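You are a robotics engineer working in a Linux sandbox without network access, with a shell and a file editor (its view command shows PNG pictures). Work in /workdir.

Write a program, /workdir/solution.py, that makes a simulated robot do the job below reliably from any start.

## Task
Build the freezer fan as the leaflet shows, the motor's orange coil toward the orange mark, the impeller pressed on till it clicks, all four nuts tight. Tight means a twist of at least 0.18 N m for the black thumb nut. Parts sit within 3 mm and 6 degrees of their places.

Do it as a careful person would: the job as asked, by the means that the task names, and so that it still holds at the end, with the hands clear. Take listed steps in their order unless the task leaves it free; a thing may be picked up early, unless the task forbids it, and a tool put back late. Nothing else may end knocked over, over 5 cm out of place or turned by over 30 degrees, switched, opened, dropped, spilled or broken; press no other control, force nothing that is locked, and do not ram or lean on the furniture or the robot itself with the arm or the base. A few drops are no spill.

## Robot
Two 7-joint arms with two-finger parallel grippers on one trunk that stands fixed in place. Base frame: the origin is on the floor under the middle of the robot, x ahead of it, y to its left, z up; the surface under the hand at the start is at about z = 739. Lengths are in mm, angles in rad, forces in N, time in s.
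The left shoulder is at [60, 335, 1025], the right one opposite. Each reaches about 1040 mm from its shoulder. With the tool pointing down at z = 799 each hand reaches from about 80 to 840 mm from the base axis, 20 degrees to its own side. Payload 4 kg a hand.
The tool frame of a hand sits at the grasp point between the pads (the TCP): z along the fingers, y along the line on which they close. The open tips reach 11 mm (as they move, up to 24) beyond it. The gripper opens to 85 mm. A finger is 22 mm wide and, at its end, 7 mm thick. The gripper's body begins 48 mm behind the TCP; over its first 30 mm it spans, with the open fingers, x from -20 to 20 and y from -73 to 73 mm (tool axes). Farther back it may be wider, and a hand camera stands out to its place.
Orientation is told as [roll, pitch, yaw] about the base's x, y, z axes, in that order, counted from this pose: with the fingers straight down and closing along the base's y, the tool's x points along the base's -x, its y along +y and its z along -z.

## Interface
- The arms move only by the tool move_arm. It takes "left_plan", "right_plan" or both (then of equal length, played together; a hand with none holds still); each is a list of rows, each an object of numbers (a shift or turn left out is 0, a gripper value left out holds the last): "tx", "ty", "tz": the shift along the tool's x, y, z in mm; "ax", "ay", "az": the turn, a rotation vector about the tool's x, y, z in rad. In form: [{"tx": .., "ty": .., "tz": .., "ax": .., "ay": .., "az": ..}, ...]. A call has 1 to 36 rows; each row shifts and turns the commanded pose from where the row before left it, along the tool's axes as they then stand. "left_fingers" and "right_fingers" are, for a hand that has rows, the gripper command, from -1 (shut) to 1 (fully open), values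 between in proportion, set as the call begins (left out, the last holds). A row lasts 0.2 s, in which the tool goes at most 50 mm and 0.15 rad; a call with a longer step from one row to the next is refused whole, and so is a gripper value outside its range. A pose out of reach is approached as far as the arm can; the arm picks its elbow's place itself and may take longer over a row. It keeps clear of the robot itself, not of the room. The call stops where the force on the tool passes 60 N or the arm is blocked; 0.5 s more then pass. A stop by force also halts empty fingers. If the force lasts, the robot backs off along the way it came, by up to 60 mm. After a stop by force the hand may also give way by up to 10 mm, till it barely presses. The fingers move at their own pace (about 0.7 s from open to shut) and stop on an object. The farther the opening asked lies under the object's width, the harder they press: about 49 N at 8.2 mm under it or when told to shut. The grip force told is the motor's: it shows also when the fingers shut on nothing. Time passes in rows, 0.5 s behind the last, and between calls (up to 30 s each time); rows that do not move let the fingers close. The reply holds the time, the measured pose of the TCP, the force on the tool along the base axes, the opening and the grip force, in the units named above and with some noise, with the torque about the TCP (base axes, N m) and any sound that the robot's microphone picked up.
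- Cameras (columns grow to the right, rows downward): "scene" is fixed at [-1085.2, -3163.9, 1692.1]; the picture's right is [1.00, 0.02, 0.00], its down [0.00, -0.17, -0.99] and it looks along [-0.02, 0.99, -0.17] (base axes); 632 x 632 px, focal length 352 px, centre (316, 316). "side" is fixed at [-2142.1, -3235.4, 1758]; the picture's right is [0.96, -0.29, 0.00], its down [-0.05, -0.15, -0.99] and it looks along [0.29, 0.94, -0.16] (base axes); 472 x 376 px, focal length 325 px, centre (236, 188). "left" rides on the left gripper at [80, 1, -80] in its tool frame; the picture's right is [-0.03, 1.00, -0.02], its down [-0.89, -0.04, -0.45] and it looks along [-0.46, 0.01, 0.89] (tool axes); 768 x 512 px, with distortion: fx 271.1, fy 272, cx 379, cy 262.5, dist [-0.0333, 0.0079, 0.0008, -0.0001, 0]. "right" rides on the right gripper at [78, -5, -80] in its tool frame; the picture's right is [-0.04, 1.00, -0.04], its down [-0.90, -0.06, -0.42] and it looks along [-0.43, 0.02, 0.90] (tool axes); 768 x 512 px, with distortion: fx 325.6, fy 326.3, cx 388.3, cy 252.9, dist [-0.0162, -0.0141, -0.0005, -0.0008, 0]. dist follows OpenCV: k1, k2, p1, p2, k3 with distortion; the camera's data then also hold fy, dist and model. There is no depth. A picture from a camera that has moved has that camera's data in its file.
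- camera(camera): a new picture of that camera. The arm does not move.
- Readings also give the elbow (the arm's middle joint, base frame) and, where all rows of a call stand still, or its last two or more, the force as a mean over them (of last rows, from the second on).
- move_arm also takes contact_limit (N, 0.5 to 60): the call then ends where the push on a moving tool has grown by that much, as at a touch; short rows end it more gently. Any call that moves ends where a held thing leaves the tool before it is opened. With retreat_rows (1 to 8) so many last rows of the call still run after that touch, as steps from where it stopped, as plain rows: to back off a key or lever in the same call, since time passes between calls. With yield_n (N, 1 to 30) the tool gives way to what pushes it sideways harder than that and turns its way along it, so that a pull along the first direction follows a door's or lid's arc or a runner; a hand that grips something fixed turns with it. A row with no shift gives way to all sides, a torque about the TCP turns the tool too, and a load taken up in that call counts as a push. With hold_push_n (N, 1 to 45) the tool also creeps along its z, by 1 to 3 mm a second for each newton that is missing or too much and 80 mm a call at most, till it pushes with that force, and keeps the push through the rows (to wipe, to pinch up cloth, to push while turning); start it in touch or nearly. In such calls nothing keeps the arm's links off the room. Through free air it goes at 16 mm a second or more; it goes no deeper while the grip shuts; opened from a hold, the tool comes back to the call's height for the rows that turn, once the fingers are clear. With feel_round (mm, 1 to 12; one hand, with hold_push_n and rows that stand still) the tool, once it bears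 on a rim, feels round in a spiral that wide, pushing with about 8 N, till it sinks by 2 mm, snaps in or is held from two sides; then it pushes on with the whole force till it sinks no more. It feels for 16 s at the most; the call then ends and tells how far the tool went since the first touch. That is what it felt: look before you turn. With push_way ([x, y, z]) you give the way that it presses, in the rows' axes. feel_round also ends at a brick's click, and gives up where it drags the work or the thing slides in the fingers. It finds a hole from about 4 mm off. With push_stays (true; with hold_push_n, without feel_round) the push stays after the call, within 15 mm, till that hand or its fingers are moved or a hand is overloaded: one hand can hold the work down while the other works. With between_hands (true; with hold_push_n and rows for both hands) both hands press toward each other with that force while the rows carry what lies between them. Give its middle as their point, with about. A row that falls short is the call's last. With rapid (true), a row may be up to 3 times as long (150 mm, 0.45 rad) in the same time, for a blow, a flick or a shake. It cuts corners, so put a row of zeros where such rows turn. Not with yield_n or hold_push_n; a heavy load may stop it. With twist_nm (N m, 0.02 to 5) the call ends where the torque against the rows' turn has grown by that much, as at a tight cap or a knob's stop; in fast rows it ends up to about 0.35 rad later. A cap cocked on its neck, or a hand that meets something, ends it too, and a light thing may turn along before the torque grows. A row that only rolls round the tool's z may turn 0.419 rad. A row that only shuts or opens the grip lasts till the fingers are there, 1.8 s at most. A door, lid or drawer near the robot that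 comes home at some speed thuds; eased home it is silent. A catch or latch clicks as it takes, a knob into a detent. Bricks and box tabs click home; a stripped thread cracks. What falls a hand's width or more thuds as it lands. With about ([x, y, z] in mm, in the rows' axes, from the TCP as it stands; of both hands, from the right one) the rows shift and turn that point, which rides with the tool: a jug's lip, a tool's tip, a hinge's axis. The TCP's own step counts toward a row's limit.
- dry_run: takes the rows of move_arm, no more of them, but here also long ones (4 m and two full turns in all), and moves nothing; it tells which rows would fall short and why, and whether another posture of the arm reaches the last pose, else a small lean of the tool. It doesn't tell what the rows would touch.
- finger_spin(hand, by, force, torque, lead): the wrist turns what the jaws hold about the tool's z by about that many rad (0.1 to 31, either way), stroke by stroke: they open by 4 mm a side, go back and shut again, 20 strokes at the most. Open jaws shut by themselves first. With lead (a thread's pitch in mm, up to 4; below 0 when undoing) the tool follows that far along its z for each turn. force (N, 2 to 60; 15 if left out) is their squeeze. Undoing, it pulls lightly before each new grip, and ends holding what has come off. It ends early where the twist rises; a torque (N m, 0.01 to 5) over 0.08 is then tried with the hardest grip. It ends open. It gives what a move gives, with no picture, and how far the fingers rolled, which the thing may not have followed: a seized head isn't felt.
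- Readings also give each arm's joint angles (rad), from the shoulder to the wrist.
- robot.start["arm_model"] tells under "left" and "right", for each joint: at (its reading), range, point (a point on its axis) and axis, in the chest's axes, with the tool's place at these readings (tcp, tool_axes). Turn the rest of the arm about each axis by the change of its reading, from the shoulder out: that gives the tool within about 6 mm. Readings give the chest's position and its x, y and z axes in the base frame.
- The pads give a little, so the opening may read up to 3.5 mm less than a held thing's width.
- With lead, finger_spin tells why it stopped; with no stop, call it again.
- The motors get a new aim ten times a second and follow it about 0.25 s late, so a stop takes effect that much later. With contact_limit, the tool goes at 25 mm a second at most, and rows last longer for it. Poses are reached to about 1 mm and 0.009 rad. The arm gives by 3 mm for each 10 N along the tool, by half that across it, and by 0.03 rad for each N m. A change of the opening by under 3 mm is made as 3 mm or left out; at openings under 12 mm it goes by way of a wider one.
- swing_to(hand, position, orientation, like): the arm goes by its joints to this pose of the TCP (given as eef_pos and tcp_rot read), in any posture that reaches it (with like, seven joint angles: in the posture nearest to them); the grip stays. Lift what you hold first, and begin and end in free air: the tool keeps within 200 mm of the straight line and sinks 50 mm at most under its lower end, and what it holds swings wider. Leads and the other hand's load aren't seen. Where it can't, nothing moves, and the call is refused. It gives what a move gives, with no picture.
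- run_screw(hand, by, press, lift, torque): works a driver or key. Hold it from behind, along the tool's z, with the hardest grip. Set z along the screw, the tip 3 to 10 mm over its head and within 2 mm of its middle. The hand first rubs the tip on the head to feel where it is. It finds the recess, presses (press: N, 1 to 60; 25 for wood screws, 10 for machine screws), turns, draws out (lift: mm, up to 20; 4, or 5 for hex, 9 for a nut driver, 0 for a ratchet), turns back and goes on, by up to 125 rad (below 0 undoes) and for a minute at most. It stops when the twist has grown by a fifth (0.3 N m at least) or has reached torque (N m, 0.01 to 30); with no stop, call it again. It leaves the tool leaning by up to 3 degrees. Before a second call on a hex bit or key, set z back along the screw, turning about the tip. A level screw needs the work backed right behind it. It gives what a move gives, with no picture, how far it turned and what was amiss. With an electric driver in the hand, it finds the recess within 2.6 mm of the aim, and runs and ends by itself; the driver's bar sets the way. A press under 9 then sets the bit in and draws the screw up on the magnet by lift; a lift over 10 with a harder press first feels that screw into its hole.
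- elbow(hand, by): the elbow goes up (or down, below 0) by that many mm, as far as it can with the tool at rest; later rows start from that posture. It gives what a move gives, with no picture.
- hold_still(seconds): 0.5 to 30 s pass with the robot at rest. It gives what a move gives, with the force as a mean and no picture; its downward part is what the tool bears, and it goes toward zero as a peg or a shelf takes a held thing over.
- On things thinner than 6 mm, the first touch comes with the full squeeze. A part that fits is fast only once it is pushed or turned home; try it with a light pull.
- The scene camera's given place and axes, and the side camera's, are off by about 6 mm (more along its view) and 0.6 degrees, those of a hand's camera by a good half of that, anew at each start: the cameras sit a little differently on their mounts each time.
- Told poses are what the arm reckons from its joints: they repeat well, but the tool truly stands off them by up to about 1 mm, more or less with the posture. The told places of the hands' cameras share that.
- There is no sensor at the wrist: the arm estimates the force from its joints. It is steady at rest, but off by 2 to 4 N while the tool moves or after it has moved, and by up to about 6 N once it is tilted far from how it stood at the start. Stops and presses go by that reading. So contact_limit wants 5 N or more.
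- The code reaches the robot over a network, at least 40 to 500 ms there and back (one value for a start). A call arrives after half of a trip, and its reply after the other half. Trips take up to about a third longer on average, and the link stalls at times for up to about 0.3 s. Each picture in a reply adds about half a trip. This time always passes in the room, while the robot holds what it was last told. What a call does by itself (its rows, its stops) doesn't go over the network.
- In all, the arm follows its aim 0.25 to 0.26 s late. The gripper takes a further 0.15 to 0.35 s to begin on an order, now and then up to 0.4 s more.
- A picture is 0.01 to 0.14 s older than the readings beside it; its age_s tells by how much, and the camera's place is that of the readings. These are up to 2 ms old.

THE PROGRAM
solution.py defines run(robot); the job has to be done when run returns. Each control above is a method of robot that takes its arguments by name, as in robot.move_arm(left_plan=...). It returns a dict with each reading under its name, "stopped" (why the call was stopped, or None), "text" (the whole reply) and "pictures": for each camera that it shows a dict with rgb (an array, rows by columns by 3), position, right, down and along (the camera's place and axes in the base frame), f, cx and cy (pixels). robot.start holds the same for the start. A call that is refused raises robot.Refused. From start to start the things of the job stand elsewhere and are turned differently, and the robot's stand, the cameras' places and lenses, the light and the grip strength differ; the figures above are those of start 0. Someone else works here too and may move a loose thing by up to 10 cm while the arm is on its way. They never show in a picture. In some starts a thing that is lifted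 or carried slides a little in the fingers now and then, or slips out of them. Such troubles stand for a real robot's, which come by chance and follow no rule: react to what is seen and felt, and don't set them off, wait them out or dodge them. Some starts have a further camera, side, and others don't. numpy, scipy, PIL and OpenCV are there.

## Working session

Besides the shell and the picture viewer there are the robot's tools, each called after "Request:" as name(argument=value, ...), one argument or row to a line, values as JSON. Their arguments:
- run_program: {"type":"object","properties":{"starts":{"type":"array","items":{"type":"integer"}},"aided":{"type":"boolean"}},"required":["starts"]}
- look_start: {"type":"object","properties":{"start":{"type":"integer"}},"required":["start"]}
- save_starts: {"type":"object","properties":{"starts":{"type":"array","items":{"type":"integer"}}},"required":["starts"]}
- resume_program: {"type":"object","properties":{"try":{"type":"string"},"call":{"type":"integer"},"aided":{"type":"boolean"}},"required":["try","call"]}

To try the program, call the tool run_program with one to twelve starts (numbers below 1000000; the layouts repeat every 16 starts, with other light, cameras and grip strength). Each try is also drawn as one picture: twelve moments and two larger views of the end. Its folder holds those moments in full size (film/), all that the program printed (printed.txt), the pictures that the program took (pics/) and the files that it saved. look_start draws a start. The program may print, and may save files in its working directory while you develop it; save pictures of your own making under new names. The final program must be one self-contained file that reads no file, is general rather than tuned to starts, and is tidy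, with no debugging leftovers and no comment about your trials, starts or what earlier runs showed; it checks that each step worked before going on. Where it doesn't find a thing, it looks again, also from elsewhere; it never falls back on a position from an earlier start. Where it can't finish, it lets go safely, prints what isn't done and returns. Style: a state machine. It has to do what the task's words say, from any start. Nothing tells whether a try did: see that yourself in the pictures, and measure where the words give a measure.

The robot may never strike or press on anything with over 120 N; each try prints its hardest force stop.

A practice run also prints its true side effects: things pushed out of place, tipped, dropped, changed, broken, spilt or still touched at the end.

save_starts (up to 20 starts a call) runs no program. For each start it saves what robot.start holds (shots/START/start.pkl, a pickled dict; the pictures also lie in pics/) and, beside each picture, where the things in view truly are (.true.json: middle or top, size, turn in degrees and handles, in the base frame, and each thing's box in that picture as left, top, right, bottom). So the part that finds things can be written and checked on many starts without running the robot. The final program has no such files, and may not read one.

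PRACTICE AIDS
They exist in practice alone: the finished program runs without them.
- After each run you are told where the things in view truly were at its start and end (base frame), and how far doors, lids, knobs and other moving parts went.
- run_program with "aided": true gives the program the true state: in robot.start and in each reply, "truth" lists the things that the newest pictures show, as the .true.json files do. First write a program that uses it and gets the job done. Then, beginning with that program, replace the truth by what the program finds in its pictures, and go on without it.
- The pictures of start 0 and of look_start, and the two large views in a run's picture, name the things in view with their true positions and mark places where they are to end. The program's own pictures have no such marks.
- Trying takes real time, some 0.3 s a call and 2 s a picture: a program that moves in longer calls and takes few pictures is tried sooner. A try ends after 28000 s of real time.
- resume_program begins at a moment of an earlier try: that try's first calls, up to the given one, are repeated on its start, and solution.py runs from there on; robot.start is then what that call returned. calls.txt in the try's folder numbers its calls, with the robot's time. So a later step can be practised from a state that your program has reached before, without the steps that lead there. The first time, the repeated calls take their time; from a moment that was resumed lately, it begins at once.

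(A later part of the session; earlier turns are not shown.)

```bash
cd /workdir && cat src/m_job.py
```

```text
# --------------------------------------------------------------------------------------------- job

ASIDES = ((0, 0), (0, 0), (1, 0), (-1, 0), (0.5, 1), (-0.5, -1), (-2, 0.5), (2, -0.5))
MOST_SLIDES = 8
PATIENCE = 14  # setbacks in a row after which the job is given up


class Job(Worker):
    """The state machine: each state is a method that does one step, checks it, and gives the next state."""

    def __init__(self, robot):
        super().__init__(robot)
        self.part = None  # the part that is being dealt with, where it was last seen
        self.step = None
        self.slides = 0
        self.clicked = False
        self.snug, self.tight = [], []  # the nuts that are run down, and those that are tight

    def run(self):
        state = self.survey
        while state:
            try:
                state = state()
            except (Setback, ArithmeticError, LookupError, TypeError, ValueError, cv2.error) as setback:
                state = self.failed(f"{state.__name__}: {setback}")

    def done(self, news):
        print(news)
        self.part, self.setbacks = None, 0
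        self.scene.mistaken.clear()
        return self.choose

    def failed(self, news):
        print(news)
        self.setbacks += 1
        return self.recover if self.setbacks < PATIENCE + 4 else self.report

    # Looking

    def survey(self):
        """Calibrates the cameras, maps the bench, and finds the plate and the parts."""
        for arm in self.arms:
            arm.unfold()
        views = self.overview()
        bench = self.map_bench(views)
        unknown = Terrain(np.full(MAP.shape, bench.level + STUD_TOP + 6), [bench.leaflet_cloud])
        views += self.sweep(bench.level, unknown)
        bench, model = self.map_bench(views), plate_model().sized(0.96)
        plates = sightings(model, model.faces, views, bench.floor, bench.top, [])
        if not plates:
            raise Setback("the base plate was not found")
        plates = fit_with_mounts(plates, views)
        close = [view for arm in self.arms[::-1] for view in self.views_of(plates[0].middle + 25 * Z, 250, 5, arm, unknown)]
        plate = marked_side(*fit_with_mounts(plates, views + close), close)
        bench.level = plate.pose[2, 3]
        self.scene = Scene(bench, plate)
        self.scene.take_stock(views, bench.top & ~footprint([plate]))
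        return self.done(f"base plate and {len(self.scene.loose)} parts found")

    def choose(self):
        """Decides what comes next."""
        scene = self.scene
        if len(self.tight) == len(NUTS):
            return self.retire
        beyond = overreach(studs_of(scene.plate), self.arms, np.inf if self.slides or scene.fitted else CROSSING)
        if beyond > (8 if scene.fitted else 0) and self.slides < MOST_SLIDES:
            return self.slide
        if IMPELLER in scene.fitted and not self.clicked:
            return self.click
        if not scene.due:
            return self.run_down if len(self.snug) < len(NUTS) else self.tighten
        self.part = next((part for part in scene.loose if part.model.name == scene.due[0].kind), None)
        return self.inspect if self.part else self.search

    def search(self):
        """Looks over the whole bench again."""
        scene, kind = self.scene, self.scene.due[0].kind
        scene.take_stock(self.sweep(scene.bench.level, scene.overhead()), scene.bench.top)
        if not any(part.model.name == kind for part in scene.loose):
            scene.mistaken.clear()
            raise Setback(f"no {kind} was found")
        return self.choose

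    def search_near(self):
        """Looks around the place where a part was last seen; it may also have slid home."""
        scene = self.scene
        spot, self.part = np.array([*self.part.middle[:2], scene.bench.level + 20]), None
        views = self.views_of(spot, 290, 5)
        if norm(spot - scene.plate.middle) < 120:
            for self.step in scene.due:
                if scene.seated(self.step, views):
                    return self.check
        scene.take_stock(views, scene.bench.top & (norm(MAP.points(spot[2]) - spot) < 190))
        return self.choose

    def inspect(self):
        """Measures the chosen part from close by."""
        scene, part = self.scene, self.part
        found = scene.identify(part, self.views_of(part.middle, 155 + part.model.radius / 2, 3))
        scene.loose.remove(part)
        if not found:
            scene.mistaken.append(part)
            raise Setback(f"the {part.model.name} is not where it was seen")
        for step in scene.due:
            if step.kind == found.model.name and scene.sits(step, found):
                scene.record(step, found)
                return self.done(f"{step.kind} fitted")
        scene.loose.append(found)
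        self.part = found
        return self.plan

    # Moving a part

    def plan(self):
        """Works out the grip; if a neighbour leaves no room for any, that one is moved first."""
        scene, part = self.scene, self.part
        self.carry = plan_carry(scene, part, self.arms, self.whims(part.model))
        if self.carry:
            return self.pick
        crowd = [other for other in scene.loose if other is not part and gap_between(part, other) < 35]
        if not crowd or self.setbacks >= PATIENCE:
            raise Setback(f"there is no way to grip the {part.model.name}")
        self.setbacks += 1
        self.part = min(crowd, key=lambda other: gap_between(part, other) + self.chance.uniform(0, 25))
        return self.inspect

    def pick(self):
        """Goes over the part, sees that it is still there, and grips it."""
        carry, arm = self.carry, self.carry.arm
        part, others = Part(self.part.model, carry.origin), self.scene.others(self.part)
        self.hover(arm, carry.tool_at(carry.origin), carry.width + SLACK)
        views = [arm.look()]
        seen = fit(part, views, SLID, others)
        if support(seen, views, others) < SEEN * 0.85 ** (1 + self.setbacks) or norm(seen.middle - part.middle) > 4:
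            raise Setback(f"the {part.model.name} is not under the hand")
        carry.origin = seen.pose
        self.grip(arm, carry.tool_at(carry.origin), carry.width)
        carry.load = carry.load.moved(pose_of((seen.middle - carry.held.middle) @ arm.pose[:3, :3] * (1, 0, 1)))
        self.scene.loose.remove(self.part)
        return self.bring if carry.to_seat else self.set_down

    def set_down(self):
        """Lays the part on a free spot."""
        self.scene.loose.insert(0, self.lay_down(self.carry.target))
        self.part = None
        return self.choose

    def bring(self):
        """Carries the part over its seat and lines it up by sight, from afar and from close by."""
        scene, carry, arm = self.scene, self.carry, self.carry.arm
        self.step = min(scene.due, key=lambda step: norm(scene.seat(step).pose[:2, 3] - carry.target[:2, 3]))
        entry = self.step.entry * carry.load.model.scale
        travel(arm, carry.tool_at(carry.target, entry + 30), scene.overhead(), carry.load)
        if self.line_up():
            arm.move(carry.tool_at(carry.target, entry + 10), step=8)
            if self.line_up():
                return self.insert
        raise Setback("the fan is not where it was")

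    def insert(self):
        """Lowers the part till it is home, and lets it go; where it lands on a rim, it is tried a little aside."""
        carry, arm, step = self.carry, self.carry.arm, self.step
        entry, self.link.sounds = step.entry * carry.load.model.scale, ""
        for aside in ASIDES:
            for force in (0, 0, 14, 22):
                self.lower(step, aside, force)
                if carry.way_left < (entry - 4 if step in NUTS else step.play) or "snap" in self.link.sounds:
                    self.part = self.release()
                    return self.check
                if carry.way_left > entry - 5:
                    break
            else:
                raise Setback(f"the {step.kind} sticks on its way down")
            arm.move(raised(arm.aim, entry + 8 - carry.way_left), step=5)
            self.line_up()
        raise Setback(f"the {step.kind} does not go on")

    def check(self):
        """Sees whether the part sits in its place."""
        scene, step = self.scene, self.step
        part = scene.seated(step, self.find_fan(scene.seat(step).middle))
        if not part:
            self.part = self.part or scene.seat(step)
            scene.loose.insert(0, self.part)
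            raise Setback(f"the {step.kind} does not sit in its place")
        scene.record(step, part)
        return self.done(f"{step.kind} fitted")

    # Working on the fan

    def slide(self):
        """Pulls the fan nearer: by the plate's ribs, by a stud or by the guard's hub."""
        scene = self.scene
        self.slides += 1
        carry = plan_slide(scene, nearer_place(scene, self.arms, 10 + 8 * self.slides), self.whims)
        if not carry:
            raise Setback("the fan cannot be pulled nearer")
        arm = carry.arm
        self.hover(arm, carry.tool_at(carry.origin), carry.width + SLACK)
        self.grip(arm, self.see_fan(arm) @ carry.tool_at(carry.origin), carry.width)
        start = arm.pose
        arm.feel(at_height(carry.tool_at(carry.target), arm.aim[2, 3]), limit=20)
        scene.plate = scene.plate.moved(arm.pose @ inverse(start))
        arm.fingers(carry.width + SLACK)
        self.find_fan(scene.plate.middle + 50 * Z)
        if overreach(studs_of(scene.plate), self.arms) > 0:
            raise Setback("the fan is still too far off")
        return self.done("fan pulled within reach")

    def click(self):
        """Presses on the impeller's hub with the shut fingers, ever harder, till it clicks."""
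        scene = self.scene
        if "snap" not in self.link.sounds:
            impeller = scene.placed(IMPELLER)
            arm, tool = plan_poke(apply(impeller.pose, Z * impeller.model.cloud[:, 2].max()), self.arms)
            self.hover(arm, tool, 0)
            tool = self.see_fan(arm) @ tool
            arm.move(raised(tool, 8), step=8)
            if arm.feel(raised(tool, -3)) > 6:
                raise Setback("something is in the way over the impeller")
            for force in (20, 32, 45):
                if "snap" not in self.link.sounds:
                    arm.press(force)
            arm.move(raised(tool, 20), step=10)
        if "snap" not in self.link.sounds:
            raise Setback("the impeller did not click")
        self.clicked = True
        scene.record(IMPELLER, scene.seated(IMPELLER, self.find_fan(scene.seat(IMPELLER).middle)) or scene.placed(IMPELLER))
        return self.done("impeller clicked")

    def next_nut(self, finished):
        left = [step for step in NUTS[::2] + NUTS[1::2] if step not in finished]
        return left[self.setbacks % len(left)]

    def make_room(self):
        """Has the fan moved, as the two hands cannot both get at it."""
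        if self.slides >= MOST_SLIDES:
            raise Setback("the hands have no room at a nut")
        return self.slide

    def run_down(self):
        """Spins a nut down onto the guard."""
        step = self.next_nut(self.snug)
        if not (hands := plan_tightening(self.scene, step, self.arms)):
            return self.make_room
        self.take_nuts(step, *hands)
        stopped = self.spin(hands[0], self.scene.gap_under(step))
        gap = self.leave_nuts(step, *hands[:2])
        if gap > 2.5 or not stopped:
            raise Setback(f"a nut is still loose, {gap:.1f} mm over the guard")
        self.snug.append(step)
        print("nut run down")
        return self.choose

    def tighten(self):
        """Twists a nut tight."""
        step = self.next_nut(self.tight)
        if not (hands := plan_tightening(self.scene, step, self.arms)):
            return self.make_room
        self.take_nuts(step, *hands)
        twist = self.twist_tight(*hands[:2])
        self.leave_nuts(step, *hands[:2])
        if twist < TWIST_ASKED + 0.03:
            self.snug.remove(step)
            raise Setback(f"a nut has borne only {twist:.2f} N m")
        self.tight.append(step)
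        return self.done(f"nut tightened with about {twist:.2f} N m")

    # Starting over, and ending

    def recover(self):
        """Puts back what is held, frees the hands, and finds out what has changed."""
        for arm in self.arms:
            if arm.strained and self.scene and (self.carry or arm.read("grasp_force") < 2):
                self.unbend(arm)
        if self.carry and self.part not in self.scene.loose:
            self.part = self.carry.held
            if self.carry.arm.grips(self.carry.width):
                self.part = self.lay_down(self.carry.origin)
                self.scene.loose.append(self.part)
        self.carry = None
        for arm in self.arms:
            if arm.read("grasp_force") > 2:
                arm.fingers(arm.opening + SLACK)
        if not self.scene:
            return self.survey if self.setbacks < 4 else self.report
        if not any(arm.parked for arm in self.arms):
            self.park(min(self.arms, key=lambda arm: lean_of(arm.pose)))
        if self.setbacks > PATIENCE:
            return self.retire
        self.find_fan(self.scene.plate.middle + 50 * Z)
        if self.part and self.part not in self.scene.loose:
            return self.search_near
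        return self.search if self.scene.due and self.setbacks % 3 == 0 else self.choose

    def retire(self):
        """Takes the hands clear."""
        for arm in self.arms:
            self.park(arm)
        return self.report

    def report(self):
        """Says what is not done."""
        left = [f"{step.kind} not fitted" for step in STEPS if not self.scene or step not in self.scene.fitted]
        left += ["impeller not clicked"] * (not self.clicked) + ["nut not tight"] * (len(NUTS) - len(self.tight))
        print("Not done: " + ", ".join(f"{n} x {what}" for what, n in Counter(left).items()) if left else "The fan is built.")


def run(robot):
    Job(robot).run()
```

```bash
cd /workdir && cat src/l_worker.py
```

```text
# ------------------------------------------------------------------------------------------ skills

# For the left arm, mirrored for the right: the hand's x, y and roll for the first looks, and the spots seen next.
HIGH_LOOKS = ((420, 300, 0.9), (600, 380, 0), (620, 130, -1.2), (560, 40, 1.5), (420, 100, 2.2), (400, 280, 2.3))
LOW_LOOKS = ((430, 450), (600, 450), (770, 450), (770, 270), (600, 270), (430, 270), (430, 90), (600, 90), (770, 90))
PITCH = 1.0
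TWIST_ASKED, TWIST_AIMED = 0.18, 0.32


class Worker:
    """The skills that the job's states are made of."""

    def __init__(self, robot):
        self.link = Link(robot)
        self.arms = [Arm(self.link, name) for name in ("left", "right")]
        self.chance = np.random.default_rng(0)
        self.scene = None
        self.carry = None  # how a part is being moved
        self.setbacks = 0  # since the last step that worked

    def jitter(self, size):
        return self.chance.uniform(-size, size, 3) * (1, 1, 0)

    def whims(self, model):
        """Further costs of the holds: the arm at work is preferred, and setbacks lead to other choices."""
        unrest, count = 0.25 * np.clip(self.setbacks - 1, 0, 4), len(holds_of(model).costs)
        return {arm: 0.4 * arm.parked + unrest * (self.chance.random(count) + 2 * self.chance.random()) for arm in self.arms}

    def park(self, arm, terrain=None):
        if not arm.parked:
            travel(arm, arm.home, terrain or self.scene.overhead())
            if norm(arm.read("elbow") - arm.home_elbow) > 40:
                arm.swing_to(arm.home, arm.home_joints)

    def use(self, arm, terrain=None):
        """Gets the other arm out of this one's way."""
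        self.park(self.arms[arm is self.arms[0]], terrain)

    def views_of(self, point, distance, count, arm=None, terrain=None):
        """Pictures of a point from several sides."""
        arm = arm or min(self.arms, key=lambda each: norm(each.shoulder - point) + 100 * each.parked)
        views, terrain = [], terrain or self.scene.overhead()
        self.use(arm, terrain)
        while len(views) < count and (pose := outlook(arm, point, distance, terrain, views)) is not None:
            travel(arm, pose, terrain, opening=WIDE_OPEN)
            views.append(arm.look())
        return views

    def overview(self):
        """Pictures from high over the bench, where nothing can be in the way."""
        views = []
        for arm in self.arms:
            for x, y, roll in HIGH_LOOKS:
                arm.move(arm.stance((x, arm.side * y, 1060) + self.jitter(10), PI + arm.side * roll))
                views.append(arm.look())
            arm.move(arm.home)
        return views

    def sweep(self, level, terrain):
        """Nearer pictures of the whole bench, from other places each time."""
        return [view for arm in self.arms for x, y in LOW_LOOKS
                for view in self.views_of((x, arm.side * y, level + 15) + self.jitter(30), 300, 1, arm, terrain)]

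    def map_bench(self, views):
        """Calibrates the cameras and maps the bench; beside the robot the left arm keeps in, away from the cupboard."""
        points = np.vstack([calibrate([view for view in views if view.mount is arm.mount]) for arm in self.arms])
        bench = Bench(views, points, np.median(points[points[:, 2] < 775, 2]) - BOARD)
        self.arms[0].room = bench.front + 20, MAP.points(0)[bench.boards][:, 1].max(initial=360) + 80
        return bench

    def find_fan(self, point):
        """Looks at a point of the fan, and from farther off if the fan has been moved; gives the pictures."""
        views = self.views_of(point, 200, 2 + bool(self.setbacks))
        if not self.scene.track(views):
            views = self.views_of(self.scene.plate.middle + 50 * Z, 280, 4)
            if not self.scene.trace(views):
                raise Setback("the fan was not found")
        return views

    def see_fan(self, arm):
        """How the fan has moved since it was last seen, as this hand's camera shows it."""
        before = self.scene.plate.pose
        if not self.scene.track([arm.look()]):
            raise Setback("the fan is not where it was")
        return self.scene.plate.pose @ inverse(before)

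    def hover(self, arm, tool, opening):
        """Brings the hand over a pose, just clear of all that stands there."""
        self.use(arm)
        lift = self.scene.terrain().depth(tool[None], hand_cloud(round(opening)), 12)[0]
        travel(arm, raised(tool, max(lift, 0) + 12), self.scene.overhead(), opening=opening)

    def grip(self, arm, tool, width):
        """Comes down by touch from over a pose, and closes on a thing of that width."""
        arm.move(at_height(tool, arm.aim[2, 3]), step=5)
        if arm.feel(tool) > 1.5:
            raise Setback("the hand met something on its way down")
        arm.fingers(max(width - SQUEEZE, 0))
        if not arm.grips(width):
            raise Setback(f"the fingers closed to {arm.opening:.1f} mm on a width of {width:.1f} mm")

    def unbend(self, arm):
        """Frees an arm that has run into a joint's end."""
        arm.play(arm.route(arm.aim, eased(arm, raised(arm.aim, 40), 80), 20.0))
        if arm.strained > 2:
            arm.swing_to(arm.home, arm.home_joints)

    def line_up(self):
        """Measures the load and the fan in one picture, and tells whether the fan was seen."""
        scene, carry = self.scene, self.carry
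        if not carry.arm.grips(carry.width):
            raise Setback(f"the {carry.load.model.name} left the fingers")
        view, before = carry.arm.look(), scene.plate.pose
        seen = scene.track([view], [carry.held])
        carry.target = scene.plate.pose @ inverse(before) @ carry.target
        carry.load = in_hand(carry.load, view, scene.others())
        return seen

    def lower(self, step, aside, force):
        """Lowers the load by touch, shifted so far aside; once it is on its guide, it is pressed with that force."""
        carry, arm = self.carry, self.carry.arm
        entry, shift = step.entry * carry.load.model.scale, pose_of(turn(Z * yaw_of(arm.aim)) @ (*aside, 0))
        if carry.way_left > entry:
            arm.move(shift @ carry.tool_at(carry.target, entry + 4), step=8)
        arm.feel(shift @ carry.tool_at(carry.target, entry - 12 if carry.way_left > entry > 30 else -1 - step.play), gently=20)
        if 10 < carry.way_left < entry - 8:
            self.line_up()
            arm.feel(shift @ carry.tool_at(carry.target, -1 - step.play))
        if force and step.play < carry.way_left < entry - 5:
            arm.press(force)
        self.line_up()

    def release(self):
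        """Opens the fingers, and gives the part as it stands."""
        part = self.carry.held
        self.carry.arm.fingers(self.carry.width + SLACK)
        self.carry = None
        return part

    def lay_down(self, pose):
        """Sets the load down by touch and lets it go."""
        carry, arm = self.carry, self.carry.arm
        travel(arm, eased(arm, carry.tool_at(pose, 25)), self.scene.overhead(), carry.load)
        carry.load = in_hand(carry.load, arm.look(), [])
        arm.move(eased(arm, carry.tool_at(pose, 15)), step=8)
        arm.feel(raised(arm.aim, -21), limit=5.5)
        return self.release()

    def take_nuts(self, step, spinner, holder, hold):
        """One hand steadies the fan by another nut, and the other takes this step's nut from above."""
        scene, width = self.scene, self.scene.models["nut"].pinches[0][2]
        self.hover(holder, hold, width + SLACK)
        self.grip(holder, self.see_fan(holder) @ hold, width)
        travel(spinner, raised(over_nut(spinner, scene.seat(step)), 25), scene.overhead(), opening=width + SLACK)
        self.see_fan(spinner)
        self.grip(spinner, over_nut(spinner, scene.on_stud(step)), width)

    def leave_nuts(self, step, spinner, holder):
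        """Lets go of the fan, and gives the gap that is left under this step's nut."""
        width = self.scene.models["nut"].pinches[0][2]
        for arm in (spinner, holder):
            arm.fingers(width + SLACK)
        self.park(spinner)
        return self.scene.measure_nut(step, self.find_fan(self.scene.seat(step).middle))

    def spin(self, spinner, gap):
        """Spins a nut down its thread, and tells whether the twist rose by the time that the gap must be closed."""
        return any("twist" in str(spinner.control("finger_spin", by=2 * TAU, lead=PITCH, torque=0.3)["stopped"])
                   for _ in np.arange(0, gap + 4, 2 * PITCH))

    def twist_tight(self, spinner, holder):
        """Twists the gripped nut on in small steps, and gives the twist that the resting hand bears for it at last."""
        axis = spinner.aim[:3, 3]
        spinner.fingers(0)
        slack, twists = holder.twist_about(axis), [0.0]
        while len(twists) < 10 and np.mean(twists[-2:]) < TWIST_AIMED:
            spinner.play([spinner.aim @ spun(angle) for angle in (0.07, 0.14)])
            twists.append(slack - holder.twist_about(axis))
        return np.mean(twists[-2:])
```

```bash
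cd /workdir && cat src/j_scene.py
```

```text
# ------------------------------------------------------------------------------------------- scene

# A step names a seat in the plate's frame; `entry` is how far over the seat the part first meets what guides it,
# and `play` how far over or under the seat it may come to rest.
Step = namedtuple("Step", "kind at height entry play", defaults=[1.8])

CUSHION = Step("cushion", (0, 0), PLATE_TOP, 3.5)
MOTOR = Step("motor", (0, 0), 10.9, 10.0)
RING = Step("drip ring", (0, 0), 48.6, 29.3)
IMPELLER = Step("impeller", (0, 0), 60.9, 17.0)
SPACERS = [Step("spacer", tuple(at), PLATE_TOP, 107.2) for at in STUDS.tolist()]
SHROUD = Step("shroud", (0, 0), 56.9, 57.2)
GUARD = Step("guard", (0, 0), 93.7, 20.4)
NUTS = [Step("nut", tuple(at), 103.2, 10.9, 4.0) for at in STUDS.tolist()]
STEPS = [CUSHION, MOTOR, RING, IMPELLER, *SPACERS, SHROUD, GUARD, *NUTS]
KIT = (shroud_model, guard_model, impeller_model, motor_model, cushion_model, ring_model, nut_model, spacer_model)

GUARD_EYE_TOP = 96.6
SEEN = 0.42  # the support from which a part counts as being there


def footprint(parts):
    mask = np.zeros(MAP.shape, np.uint8)
    for part in parts:
        mask[MAP.index(part.cloud)] = 1
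    return cv2.dilate(mask, disc(2)) > 0


def room_in(mask):
    """For each cell, how far it is to the edge of the mask."""
    return MAP.cell * ndimage.distance_transform_edt(mask)


def marked_side(plate, views):
    """The plate, turned so that its orange mark lies where the model has it."""
    spots = np.array([(MARK[0] + x, MARK[1] + y, PLATE_TOP) for x in range(-18, 19, 3) for y in (-6, -3, 0, 3, 6)])
    poses, tints, oranges = plate.pose @ plate.model.turns, [view.tint("orange") for view in views], []
    for pose in poses:
        points = apply(pose, spots * plate.model.scale)
        oranges.append(np.concatenate([sample(tint, view.project(points)[None])[0, view.shows(points)]
                                       for view, tint in zip(views, tints)]).mean())
    second, best = np.argsort(oranges)[-2:]
    if not oranges[best] > oranges[second] + 0.1:
        raise Setback("the orange mark was not seen")
    return Part(plate.model, poses[best])


class Scene:
    """What is known of the bench: the plate with the parts fitted so far, and the loose parts."""

    def __init__(self, bench, plate):
        self.bench, self.plate = bench, plate
        self.models = {model.name: model for model in (make().sized(plate.model.scale) for make in KIT)}
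        self.fitted = {}  # for each step done, its part in the plate's frame
        self.fan = plate.model  # the plate and those parts as one model
        self.loose = []
        self.mistaken = []  # sightings that a closer look did not bear out

    @property
    def due(self):
        """The steps of which one comes next."""
        left = [step for step in STEPS if step not in self.fitted]
        return [step for step in left if step.kind == left[0].kind]

    def missing(self, kind):
        return (sum(step.kind == kind and step not in self.fitted for step in STEPS)
                - sum(part.model.name == kind for part in self.loose))

    def placed(self, step):
        return self.fitted[step].moved(self.plate.pose)

    def others(self, but=None):
        """All parts but one, which is given as itself or by its step."""
        fitted = [self.placed(step) for step in self.fitted if step is not but]
        return [part for part in (self.plate, *fitted, *self.loose) if part is not but]

    def seat(self, step):
        """The part as it should sit; the ring and the impeller go where the motor's shaft really is."""
        spot = np.multiply((*step.at, step.height), self.plate.model.scale)
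        if step in (RING, IMPELLER):
            spot[:2] = apply(self.fitted[MOTOR].pose, Z * SHAFT_TOP)[:2]
        return Part(self.models[step.kind], self.plate.pose @ pose_of(spot))

    def on_stud(self, step):
        """A nut as far down as it was last seen, and right on its stud's axis."""
        return Part(self.models[step.kind], at_height(self.seat(step).pose, self.placed(step).pose[2, 3]))

    def record(self, step, part):
        self.fitted[step] = part.moved(inverse(self.plate.pose))
        self.fan = joined([Part(self.plate.model, pose_of()), *self.fitted.values()])

    def terrain(self, but=None, lowered=0.0):
        floor = cv2.dilate(self.bench.floor, disc(1)) - lowered
        return Terrain(floor, [self.bench.leaflet_cloud, *(part.cloud for part in self.others(but))])

    def overhead(self):
        """A terrain for travel: any loose part may stand anywhere, and the fan counts as a block."""
        tallest = max([self.models[step.kind].cloud[:, 2].max() for step in STEPS if step not in self.fitted], default=0)
        roof = apply(self.plate.pose, block(80, 80, STUD_TOP, STUD_TOP + 3).sized(self.plate.model.scale).cloud(4.0))
        return Terrain(np.full(MAP.shape, self.bench.level + BOARD + max(tallest, 30)), [self.bench.leaflet_cloud, roof])

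    def floor(self):
        """A map of the levels that a loose part can lie on, the fan's own tops among them."""
        tops = self.bench.floor
        for part in (self.plate, *(self.placed(step) for step in (MOTOR, GUARD) if step in self.fitted)):
            np.maximum.at(tops, MAP.index(part.cloud), np.float32(part.cloud[:, 2]))
        return cv2.morphologyEx(cv2.morphologyEx(tops, cv2.MORPH_CLOSE, disc(3)), cv2.MORPH_OPEN, disc(5))

    def track(self, views, hiding=()):
        """Brings the fan's place up to date, and tells whether the pictures show it there."""
        start = pose_of((*self.plate.pose[:2, 3], self.bench.level), turn(Z * yaw_of(self.plate.pose)))
        others = [*self.loose, *hiding]
        fan = fit(Part(self.fan, start), views, SLID, others)
        score = support(fan, views, others)
        if score < SEEN + 0.1:
            fan, score = refit(Part(self.fan, start), views, others, SLID)
        if score > SEEN - 0.05:
            self.plate = Part(self.plate.model, fan.pose)
        return score > SEEN - 0.05

    def trace(self, views):
        """Finds the fan again after it has been moved some way."""
        across = np.arange(-120, 121, 3.0)
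        shifts = list(itertools.product(across, across, [0]))
        guesses = [fit(best_match([Part(self.fan, self.plate.pose @ spun(yaw))], shifts, views), views, SLID)
                   for yaw in np.linspace(-0.76, 0.76, 39)]
        self.plate = Part(self.plate.model, max(guesses, key=lambda guess: support(guess, views)).pose)
        return self.track(views)

    def identify(self, part, views):
        """What close views show of a part near where it was thought to be, on whichever face; or None."""
        others, floor = self.others(part), self.floor()
        spot = np.array([*part.middle[:2], floor[MAP.index(part.middle)]])
        guesses = [part, *(lay_near(part.model, rest, spot, views, floor) for rest in part.model.faces)]
        best, score = max((refit(guess, views, others) for guess in guesses), key=lambda pair: likelihood(pair[0], views, others))
        return levelled(best, views, others) if score > SEEN else None

    def sits(self, step, part):
        """Whether a part is on a step's seat."""
        offs = inverse(self.seat(step).pose) @ part.pose @ part.model.turns
        off = offs[norm(rotvec_of(offs)).argmin()]
        turned = tilt_of(off) if part.model.fold > 4 else norm(rotvec_of(off))
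        return norm(off[:2, 3]) < 2.5 and abs(off[2, 3]) < step.play + 0.7 and turned < 0.09

    def seated(self, step, views):
        """The part that the views show on a step's seat, or None."""
        guess, others = self.seat(step), self.others(step)
        if step is IMPELLER:
            guess = best_match([Part(guess.model, guess.pose @ spun(yaw)) for yaw in np.arange(0, TAU / 5, 0.02)], [(0, 0, 0)], views)
        part, score = refit(guess, views, others, RESTING)
        part = levelled(part, views, others)
        return part if score > SEEN - 0.04 and self.sits(step, part) else None

    def gap_under(self, step):
        """The gap between a nut and the guard, as it was last seen."""
        return self.fitted[step].pose[2, 3] - GUARD_EYE_TOP * self.plate.model.scale

    def measure_nut(self, step, views):
        """Records how a nut sits on its stud, and gives the gap under it."""
        down, others = self.seat(step._replace(height=GUARD_EYE_TOP)), self.others(step)
        fits = [fit(down.moved(pose_of(Z * gap)), views, LEVEL, others, widest=1.5) for gap in range(10)]
        self.record(step, max(fits, key=lambda nut: support(nut, views, others)))
        return self.gap_under(step)

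    def take_stock(self, views, region):
        """Forgets the loose parts that are gone from a region, and looks there for all that are missing."""
        again = [self.seen_again(part, views) if region[MAP.index(part.middle)] else part for part in self.loose]
        self.loose, floor = list(filter(None, again)), self.floor()
        for kind, model in self.models.items():
            if count := self.missing(kind):
                taken = footprint([*self.loose, *(part for part in self.mistaken if part.model is model)])
                self.loose += sightings(model, model.faces, views, floor, region & ~taken, self.others(), count)
        self.loose.sort(key=lambda part: part.upright)

    def seen_again(self, part, views):
        """The part where the views show it, near its old place; or None if it is gone."""
        near, others = best_views(views, part.middle), self.others(part)
        part = fit(part, near, RESTING, others)
        return part if not near or support(part, near, others) > SEEN - 0.1 else None

    def free_spots(self, part, count=3):
        """Level spots with room around them, where a part can be set down and either hand can take it up again."""
        cells, floor = MAP.points(0), self.bench.floor
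        clear = hull(self.bench.boards) & self.bench.top & ~footprint(self.others(part))
        spare = room_in(clear & self.bench.boards) + room_in(clear & ~self.bench.boards) - part.model.radius
        cost = np.where(spare > 3, norm(cells[..., :2] - (480, 0)) / 100 - np.minimum(spare, 45) / 10, np.inf)
        spots = []
        while len(spots) < count and np.isfinite(cost.min()):
            best = np.unravel_index(cost.argmin(), MAP.shape)
            spots.append(cells[best] + Z * floor[best])
            cost[norm(cells - cells[best]) < 110] = np.inf
        return spots
```

```bash
cd /workdir && cat src/f_arm.py src/k_plans.py
```

```text
# -------------------------------------------------------------------------------------------- arms

UPPER_ARM, FOREARM, WRIST_TO_TCP = 420.8, 314.4, 309.5
LONGEST_STRETCH = 726.0
ELBOW_UP = (0, 0, 0, 1.8, 0, 1.3, 1.57)
WIDE_OPEN = 85.0
SQUEEZE, SLACK = 9.0, 10.0  # the opening lies so far under a part's width to grip it, and over it to pass it

Posture = namedtuple("Posture", "stretch bend sideways twist elbow")


def wrist_of(poses):
    return poses[..., :3, 3] - WRIST_TO_TCP * poses[..., :3, 2]


class Setback(Exception):
    """A step did not work; the job looks again and tries anew."""


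class Link:
    """The robot's controls, with the newest readings and all sounds kept."""

    def __init__(self, robot):
        self.robot = robot
        self.readings = dict(robot.start)
        self.sounds = ""

    def call(self, control, **arguments):
        try:
            reply = getattr(self.robot, control)(**arguments)
        except self.robot.Refused as refusal:
            raise Setback(f"{control} was refused: {refusal}") from refusal
        self.readings.update(reply)
        self.sounds += " ".join(row for row in reply["text"].splitlines() if row.startswith("heard"))
        return reply


def camera_pose(picture):
    axes = np.array([picture["right"], picture["down"], picture["along"]]).T
    return pose_of(picture["position"], Rotation.from_matrix(axes).as_matrix())


class Arm:
    """One arm, worked with its elbow up. Rows are relative, so the commanded pose is tracked in `aim`."""

    def __init__(self, link, name):
        self.link, self.name = link, name
        self.shoulder = np.add(link.readings["arm_model"][name]["point"][1], link.readings["chest position"])
        self.side = np.sign(self.shoulder[1])
        self.aim = self.pose
        self.mount = Mount()
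        self.camera = inverse(self.pose) @ camera_pose(link.readings["pictures"][name])
        self.home = self.stance(np.array([290, self.side * 315, 1060]), PI)
        self.home_joints = self.home_elbow = None
        self.strained = 0  # so many moves in a row have run into a joint's end
        self.room = (-np.inf, np.inf)  # short of this x, the arm keeps within this y

    def read(self, what):
        return np.array(self.link.readings[f"{self.name}_{what}"], float)

    @property
    def pose(self):
        return pose_of(self.read("eef_pos"), Rotation.from_euler("xyz", self.read("tcp_rot")).as_matrix() @ DOWN)

    @property
    def opening(self):
        return float(self.read("width"))

    @property
    def parked(self):
        return norm(self.aim[:3, 3] - self.home[:3, 3]) < 10

    def grips(self, width):
        return max(width - SQUEEZE + 0.5, 1.5) < self.opening < width + 3 and self.read("grasp_force") > 2

    def bearing(self, points):
        return np.arctan2(points[..., 1] - self.shoulder[1], points[..., 0] - self.shoulder[0])

    def stance(self, position, roll, lean=(0, 0, 0)):
        """A tool pose from its lean and its roll; at roll 0, the wrist's stop, the camera is on the shoulder's side."""
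        leaning = turn(lean)
        wrist = position + leaning[:, 2] * WRIST_TO_TCP
        return pose_of(position, leaning @ turn(Z * (self.bearing(wrist) + roll)) @ DOWN)

    def roll_and_lean(self, pose):
        lean = swing(-Z, pose[:3, 2])
        roll = yaw_of(turn(lean).T @ pose[:3, :3] @ DOWN) - self.bearing(wrist_of(pose))
        about = PI + self.posture(pose).twist
        return about + wrap(roll - about), lean

    def posture(self, poses, outward=0.0):
        """How the arm stands at each pose; the elbow swivels a little against the wrist's twist and lean."""
        fingers, camera_side = poses[..., :3, 2], poses[..., :3, 0]
        out = wrist_of(poses) - self.shoulder
        stretch, leftward = norm(out), unit(np.cross(Z, out))
        along = (UPPER_ARM ** 2 - FOREARM ** 2 + stretch[..., None] ** 2) / (2 * stretch[..., None])
        arch, upward = np.sqrt(np.maximum(UPPER_ARM ** 2 - along ** 2, 0)), np.cross(unit(out), leftward)
        forearm = unit(out - along * unit(out) - arch * upward)
        sideways = np.arctan2(dot(fingers, leftward), dot(fingers, np.cross(leftward, forearm)))
        twist = np.arctan2(dot(np.cross(camera_side, forearm), fingers), dot(forearm, camera_side))
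        swivel = (self.side * (outward - 0.15) - 0.15 * twist - 0.5 * dot(fingers, leftward))[..., None]
        elbow = self.shoulder + along * unit(out) + arch * (np.cos(swivel) * upward + np.sin(swivel) * leftward)
        return Posture(stretch, np.arccos(dot(forearm, fingers).clip(-1, 1)), sideways, twist, elbow)

    def reaches(self, poses, lift=0.0):
        """Whether each pose, also when lifted, keeps the joints off their stops and the arm in its room."""
        stretch, bend, sideways, twist, elbow = self.posture(poses, outward=0.25)
        wrist = wrist_of(poses)
        tests = [stretch > 300, stretch < LONGEST_STRETCH, bend > 0.3, bend < 1.92, np.abs(sideways) < 1.7,
                 np.abs(twist) < 2.75, wrist[..., 0] > 200, norm(wrist[..., :2] - self.home[:2, 3] * (1, -1)) > 220]
        tests += [(point[..., 0] - 60 > self.room[0]) | (point[..., 1] + 60 < self.room[1])
                  for point in (elbow, wrist, (poses @ self.camera)[..., :3, 3])]
        return np.all(tests, 0) & (self.reaches(raised(poses, lift)) if lift else True)

    def route(self, start, goal, step):
        """Poses on the straight way, rolling the way round that does not pass the wrist's stop."""
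        (roll, lean), (last_roll, last_lean) = self.roll_and_lean(start), self.roll_and_lean(goal)
        count = max(1, int(np.ceil(norm(goal[:3, 3] - start[:3, 3]) / step)))
        while True:
            poses = [self.stance(start[:3, 3] + share * (goal[:3, 3] - start[:3, 3]), roll + share * (last_roll - roll),
                                 lean + share * (last_lean - lean)) for share in np.linspace(0, 1, count + 1)]
            if all(norm(rotvec_of(inverse(a) @ b)) < min(0.14, 0.03 * step) for a, b in itertools.pairwise(poses)):
                return poses[1:]
            count += 1 + count // 8

    def play(self, poses, opening=None, **options):
        """Runs through the poses, one row each, and gives the last reply; it ends at the first stop."""
        if opening is not None:
            options[f"{self.name}_fingers"] = float(np.clip(2 * opening / WIDE_OPEN - 1, -1, 1))
        for first in range(0, len(poses), 36):
            rows, batch = [], poses[first:first + 36]
            for before, after in itertools.pairwise([self.aim, *batch]):
                change = inverse(before) @ after
                numbers = np.round([*change[:3, 3], *rotvec_of(change)], 6).tolist()
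                rows.append(dict(zip(("tx", "ty", "tz", "ax", "ay", "az"), numbers)))
            reply = self.link.call("move_arm", **{f"{self.name}_plan": rows}, **options)
            self.strained = self.strained + 1 if "out of reach" in reply["text"] else 0
            if reply["stopped"] or self.strained or "hold_push_n" in options:
                self.aim = self.pose
                break
            self.aim = batch[-1]
        return reply

    def move(self, *goals, step=40.0, opening=None):
        """Goes through free air by way of the goals."""
        poses = [self.aim]
        for goal in goals:
            poses += self.route(poses[-1], goal, step)
        reply = self.play([*poses[1:], goals[-1]], opening)
        if reply["stopped"] or self.strained:
            raise Setback(f"the {self.name} arm stopped on its way: {reply['stopped'] or 'out of reach'}")
        off = inverse(self.aim) @ self.pose
        self.aim = self.aim @ pose_of(0.5 * off[:3, 3], turn(0.5 * rotvec_of(off)))

    def feel(self, goal, limit=7.0, gently=12.0):
        """Goes straight to the goal, its last stretch slowly, or till it touches; gives the way that is left."""
        way = goal[:3, 3] - self.aim[:3, 3]
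        poses = self.route(self.aim, pose_of(-gently * unit(way)) @ goal, 5.0) if norm(way) > gently + 5 else []
        reply = self.play(poses + self.route([self.aim, *poses][-1], goal, 2.0), contact_limit=limit)
        if self.strained or "left the tool" in reply["text"]:
            raise Setback(f"the {self.name} arm stopped on its way: {reply['stopped'] or 'out of reach'}")
        return float((goal[:3, 3] - self.pose[:3, 3]) @ unit(way))

    def press(self, force, **options):
        """Pushes straight down, however the hand leans."""
        self.play([self.aim] * 5, hold_push_n=force, push_way=(-self.aim[2, :3]).round(4).tolist(), **options)

    def fingers(self, opening):
        self.play([self.aim] * 5, opening)

    def control(self, name, **arguments):
        reply = self.link.call(name, hand=self.name, **arguments)
        self.aim = self.pose
        return reply

    def swing_to(self, pose, like):
        orientation = Rotation.from_matrix(pose[:3, :3] @ DOWN).as_euler("xyz")
        self.control("swing_to", position=pose[:3, 3].tolist(), orientation=orientation.tolist(), like=list(map(float, like)))

    def unfold(self):
        """Swings from however the arm stands into the posture that all other moves keep, and parks."""
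        self.swing_to(pose_of((350 - 50 * self.side, 335 * self.side, 1060), turn(Z * self.side * PI / 2) @ DOWN), ELBOW_UP)
        self.move(self.home, opening=WIDE_OPEN)
        self.home_joints, self.home_elbow = self.read("joint angles"), self.read("elbow")

    def twist_about(self, point):
        """The twist (N m) of the steady force on the hand, about the vertical through a point."""
        self.link.call("hold_still", seconds=2.5)
        tips = apply(self.pose, Z * (tip_reach(self.opening) - 6))
        return np.cross(tips - point, self.read("mean force"))[2] / 1000

    def look(self):
        picture = self.link.call("camera", camera=self.name)["pictures"][self.name]
        return View(picture, self.mount, camera_pose(picture), self.pose, self.opening)


# ------------------------------------------------------------------------------------------- plans

UPRIGHT_REACH = 695.0  # so far from its shoulder a hand can stand straight over a nut
CROSSING = 15.0  # a hand that reaches farther across the fan's middle leaves the other one little room


def gap_between(part, other):
    """The least gap between a part, at its place or on its way straight up from there, and another."""
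    column = part.cloud[::7] + np.arange(0, 61, 15)[:, None, None] * Z
    return other.model.distance(apply(inverse(other.pose), column)).min()


def plan_carry(scene, part, arms, bias):
    """The next carry of a part: to its seat if it is due, by way of a free spot if need be; else out of the way."""
    model = part.model
    sunk = float(np.clip(scene.bench.floor[MAP.index(part.middle)] - part.cloud[:, 2].min(), -2, 2))
    source, terrain = Site(part, scene.terrain(part, sunk), arms), scene.terrain(part)
    any_yaw = np.array([spun(TAU * k / ROUND) for k in range(ROUND)])
    steps = [step for step in scene.due if step.kind == model.name]
    seats = [Site(scene.seat(step), terrain, arms, STUD_TOP + 20 - step.height, 2.0, any_yaw if step is IMPELLER else None)
             for step in steps if all(gap_between(scene.seat(step), other) > 1.5 for other in scene.loose if other is not part)]
    if steps and not seats:
        return None
    direct = first_carry(source, [], seats, bias) if seats else None
    if direct and direct.cost < 2 * CARRY_COST:
        return direct
    stopovers = [Site(Part(model, model.lying(rest, yaw, spot)), terrain, arms)
                 for spot in scene.free_spots(part) for rest in model.faces[:1 if part.upright else None]
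                 for yaw in np.arange(0, model.sector(rest), PI / 3)]
    if seats:
        return first_carry(source, stopovers, seats, bias)
    aside = first_carry(source, [], stopovers, bias) if stopovers else None
    return aside and replace(aside, to_seat=False)


def overreach(studs, arms, crossing=np.inf):
    """By how much the worst stud lies beyond upright reach, if a hand may cross the fan's middle only so far."""
    beside = studs[..., 1] - studs[..., 1].mean(-1, keepdims=True)
    spans = [np.where(arm.side * beside > -crossing, norm(studs[..., :2] - arm.shoulder[:2]), np.inf) for arm in arms]
    return np.min(spans, 0).max(-1) - UPRIGHT_REACH


def studs_of(plate):
    return apply(plate.pose, np.c_[STUDS, np.zeros(4)] * plate.model.scale)


def nearer_place(scene, arms, margin):
    """The plate's pose after the short pull that brings all studs within reach, clear of the boards and the parts."""
    plate = scene.plate
    room = room_in(scene.bench.top & ~scene.bench.boards & ~footprint(scene.loose))
    rim, best = frame(79, 79, 0, step=8)[:, :3] * plate.model.scale, (np.inf, None)
    shifts = np.array(list(itertools.product(np.arange(-200, 1, 8.0), np.arange(-120, 121, 8.0), [0])))
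    for yaw in np.linspace(-0.4, 0.4, 9):
        gaps = np.array([room[MAP.index(apply(plate.pose @ spun(share * yaw), rim) + share * shifts[:, None])].min(1)
                         for share in np.linspace(0.1, 1, 10)])
        crowding = np.maximum(12 - gaps, 0) ** 2
        beyond = overreach(studs_of(Part(plate.model, plate.pose @ spun(yaw))) + shifts[:, None], arms, CROSSING)
        costs = (norm(shifts) + 150 * abs(yaw) + 12 * np.maximum(beyond + margin, 0)
                 + 3 * crowding.mean(0) + crowding[-1] + 300 * (gaps == 0).sum(0))
        if costs.min() < best[0]:
            best = costs.min(), pose_of(shifts[costs.argmin()]) @ plate.pose @ spun(yaw)
    return best[1]


def plan_slide(scene, goal, bias):
    """The carry that slides the fan till the plate has the goal's pose; `bias` gives a model's further costs."""
    handle = scene.placed(GUARD) if GUARD in scene.fitted else scene.plate
    terrain, costs = scene.terrain(GUARD if GUARD in scene.fitted else handle), bias(handle.model)
    ends = handle, handle.moved(goal @ inverse(scene.plate.pose))
    return best_carry(*(Site(end, terrain, list(costs), 50, turns=pose_of()[None]) for end in ends), costs)


def plan_poke(point, arms):
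    """The arm and the pose, as upright as can be, that set the shut finger tips on a point."""
    options = []
    for arm in arms:
        tools = stances(arm, point) @ pose_of(-Z * tip_reach(0))
        posture = arm.posture(tools)
        costs = 10 * lean_of(tools) + 0.03 * posture.twist ** 2 + posture.stretch / 200 + 0.4 * arm.parked
        options += [(cost, arm, tool) for cost, tool, able in zip(costs, tools, arm.reaches(tools, 60)) if able]
    if not options:
        raise Setback("no hand reaches the spot to press")
    return min(options, key=lambda option: option[0])[1:]


def over_nut(arm, nut, roll=PI):
    """The upright pose with the pads around a nut's wheel."""
    return arm.stance(nut.pose[:3, 3] + Z * (4.5 + tip_reach(2 * nut.model.radius)), roll)


def steadying_holds(site, holder, spinner, swept):
    """The poses in which the holder pinches the site's nut, each after its cost, clear of the spinner's poses."""
    holds = np.flatnonzero((site.holds.costs < 0.2) & np.isfinite(site.least[holder]))
    for hold in holds:
        site.check(hold)
    costs = site.costs[holder][holds] + site.holds.costs[holds, None]
    hold, base = np.nonzero(np.isfinite(costs))
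    tools = site.bases[base] @ site.holds.tools[holds[hold]]
    gaps = clearances(holder, tools, spinner, swept)
    return [(cost + max(55 - gap, 0) / 15, tool) for cost, gap, tool in zip(costs[hold, base], gaps, tools) if gap > 12]


def plan_tightening(scene, step, arms):
    """Which hand spins a nut, which one steadies the fan by another nut, and in what pose; or None."""
    nut, options = scene.placed(step), []
    sites = [Site(scene.placed(other), scene.terrain(other), arms, 40, 0.3) for other in NUTS if other is not step]
    for (spinner, holder), site in itertools.product((arms, arms[::-1]), sites):
        grip = over_nut(spinner, nut)
        if spinner.reaches(grip, 30):
            swept = np.array([*spinner.route(spinner.home, raised(grip, 30), 45),
                              *(over_nut(spinner, nut, roll) for roll in np.arange(16) * TAU / 16)])
            ease = norm(site.part.middle - nut.middle) / 100 - spinner.posture(grip).stretch / 200
            options += [(cost - ease, spinner, holder, tool) for cost, tool in steadying_holds(site, holder, spinner, swept)]
    return min(options, key=lambda option: option[0])[1:] if options else None
```

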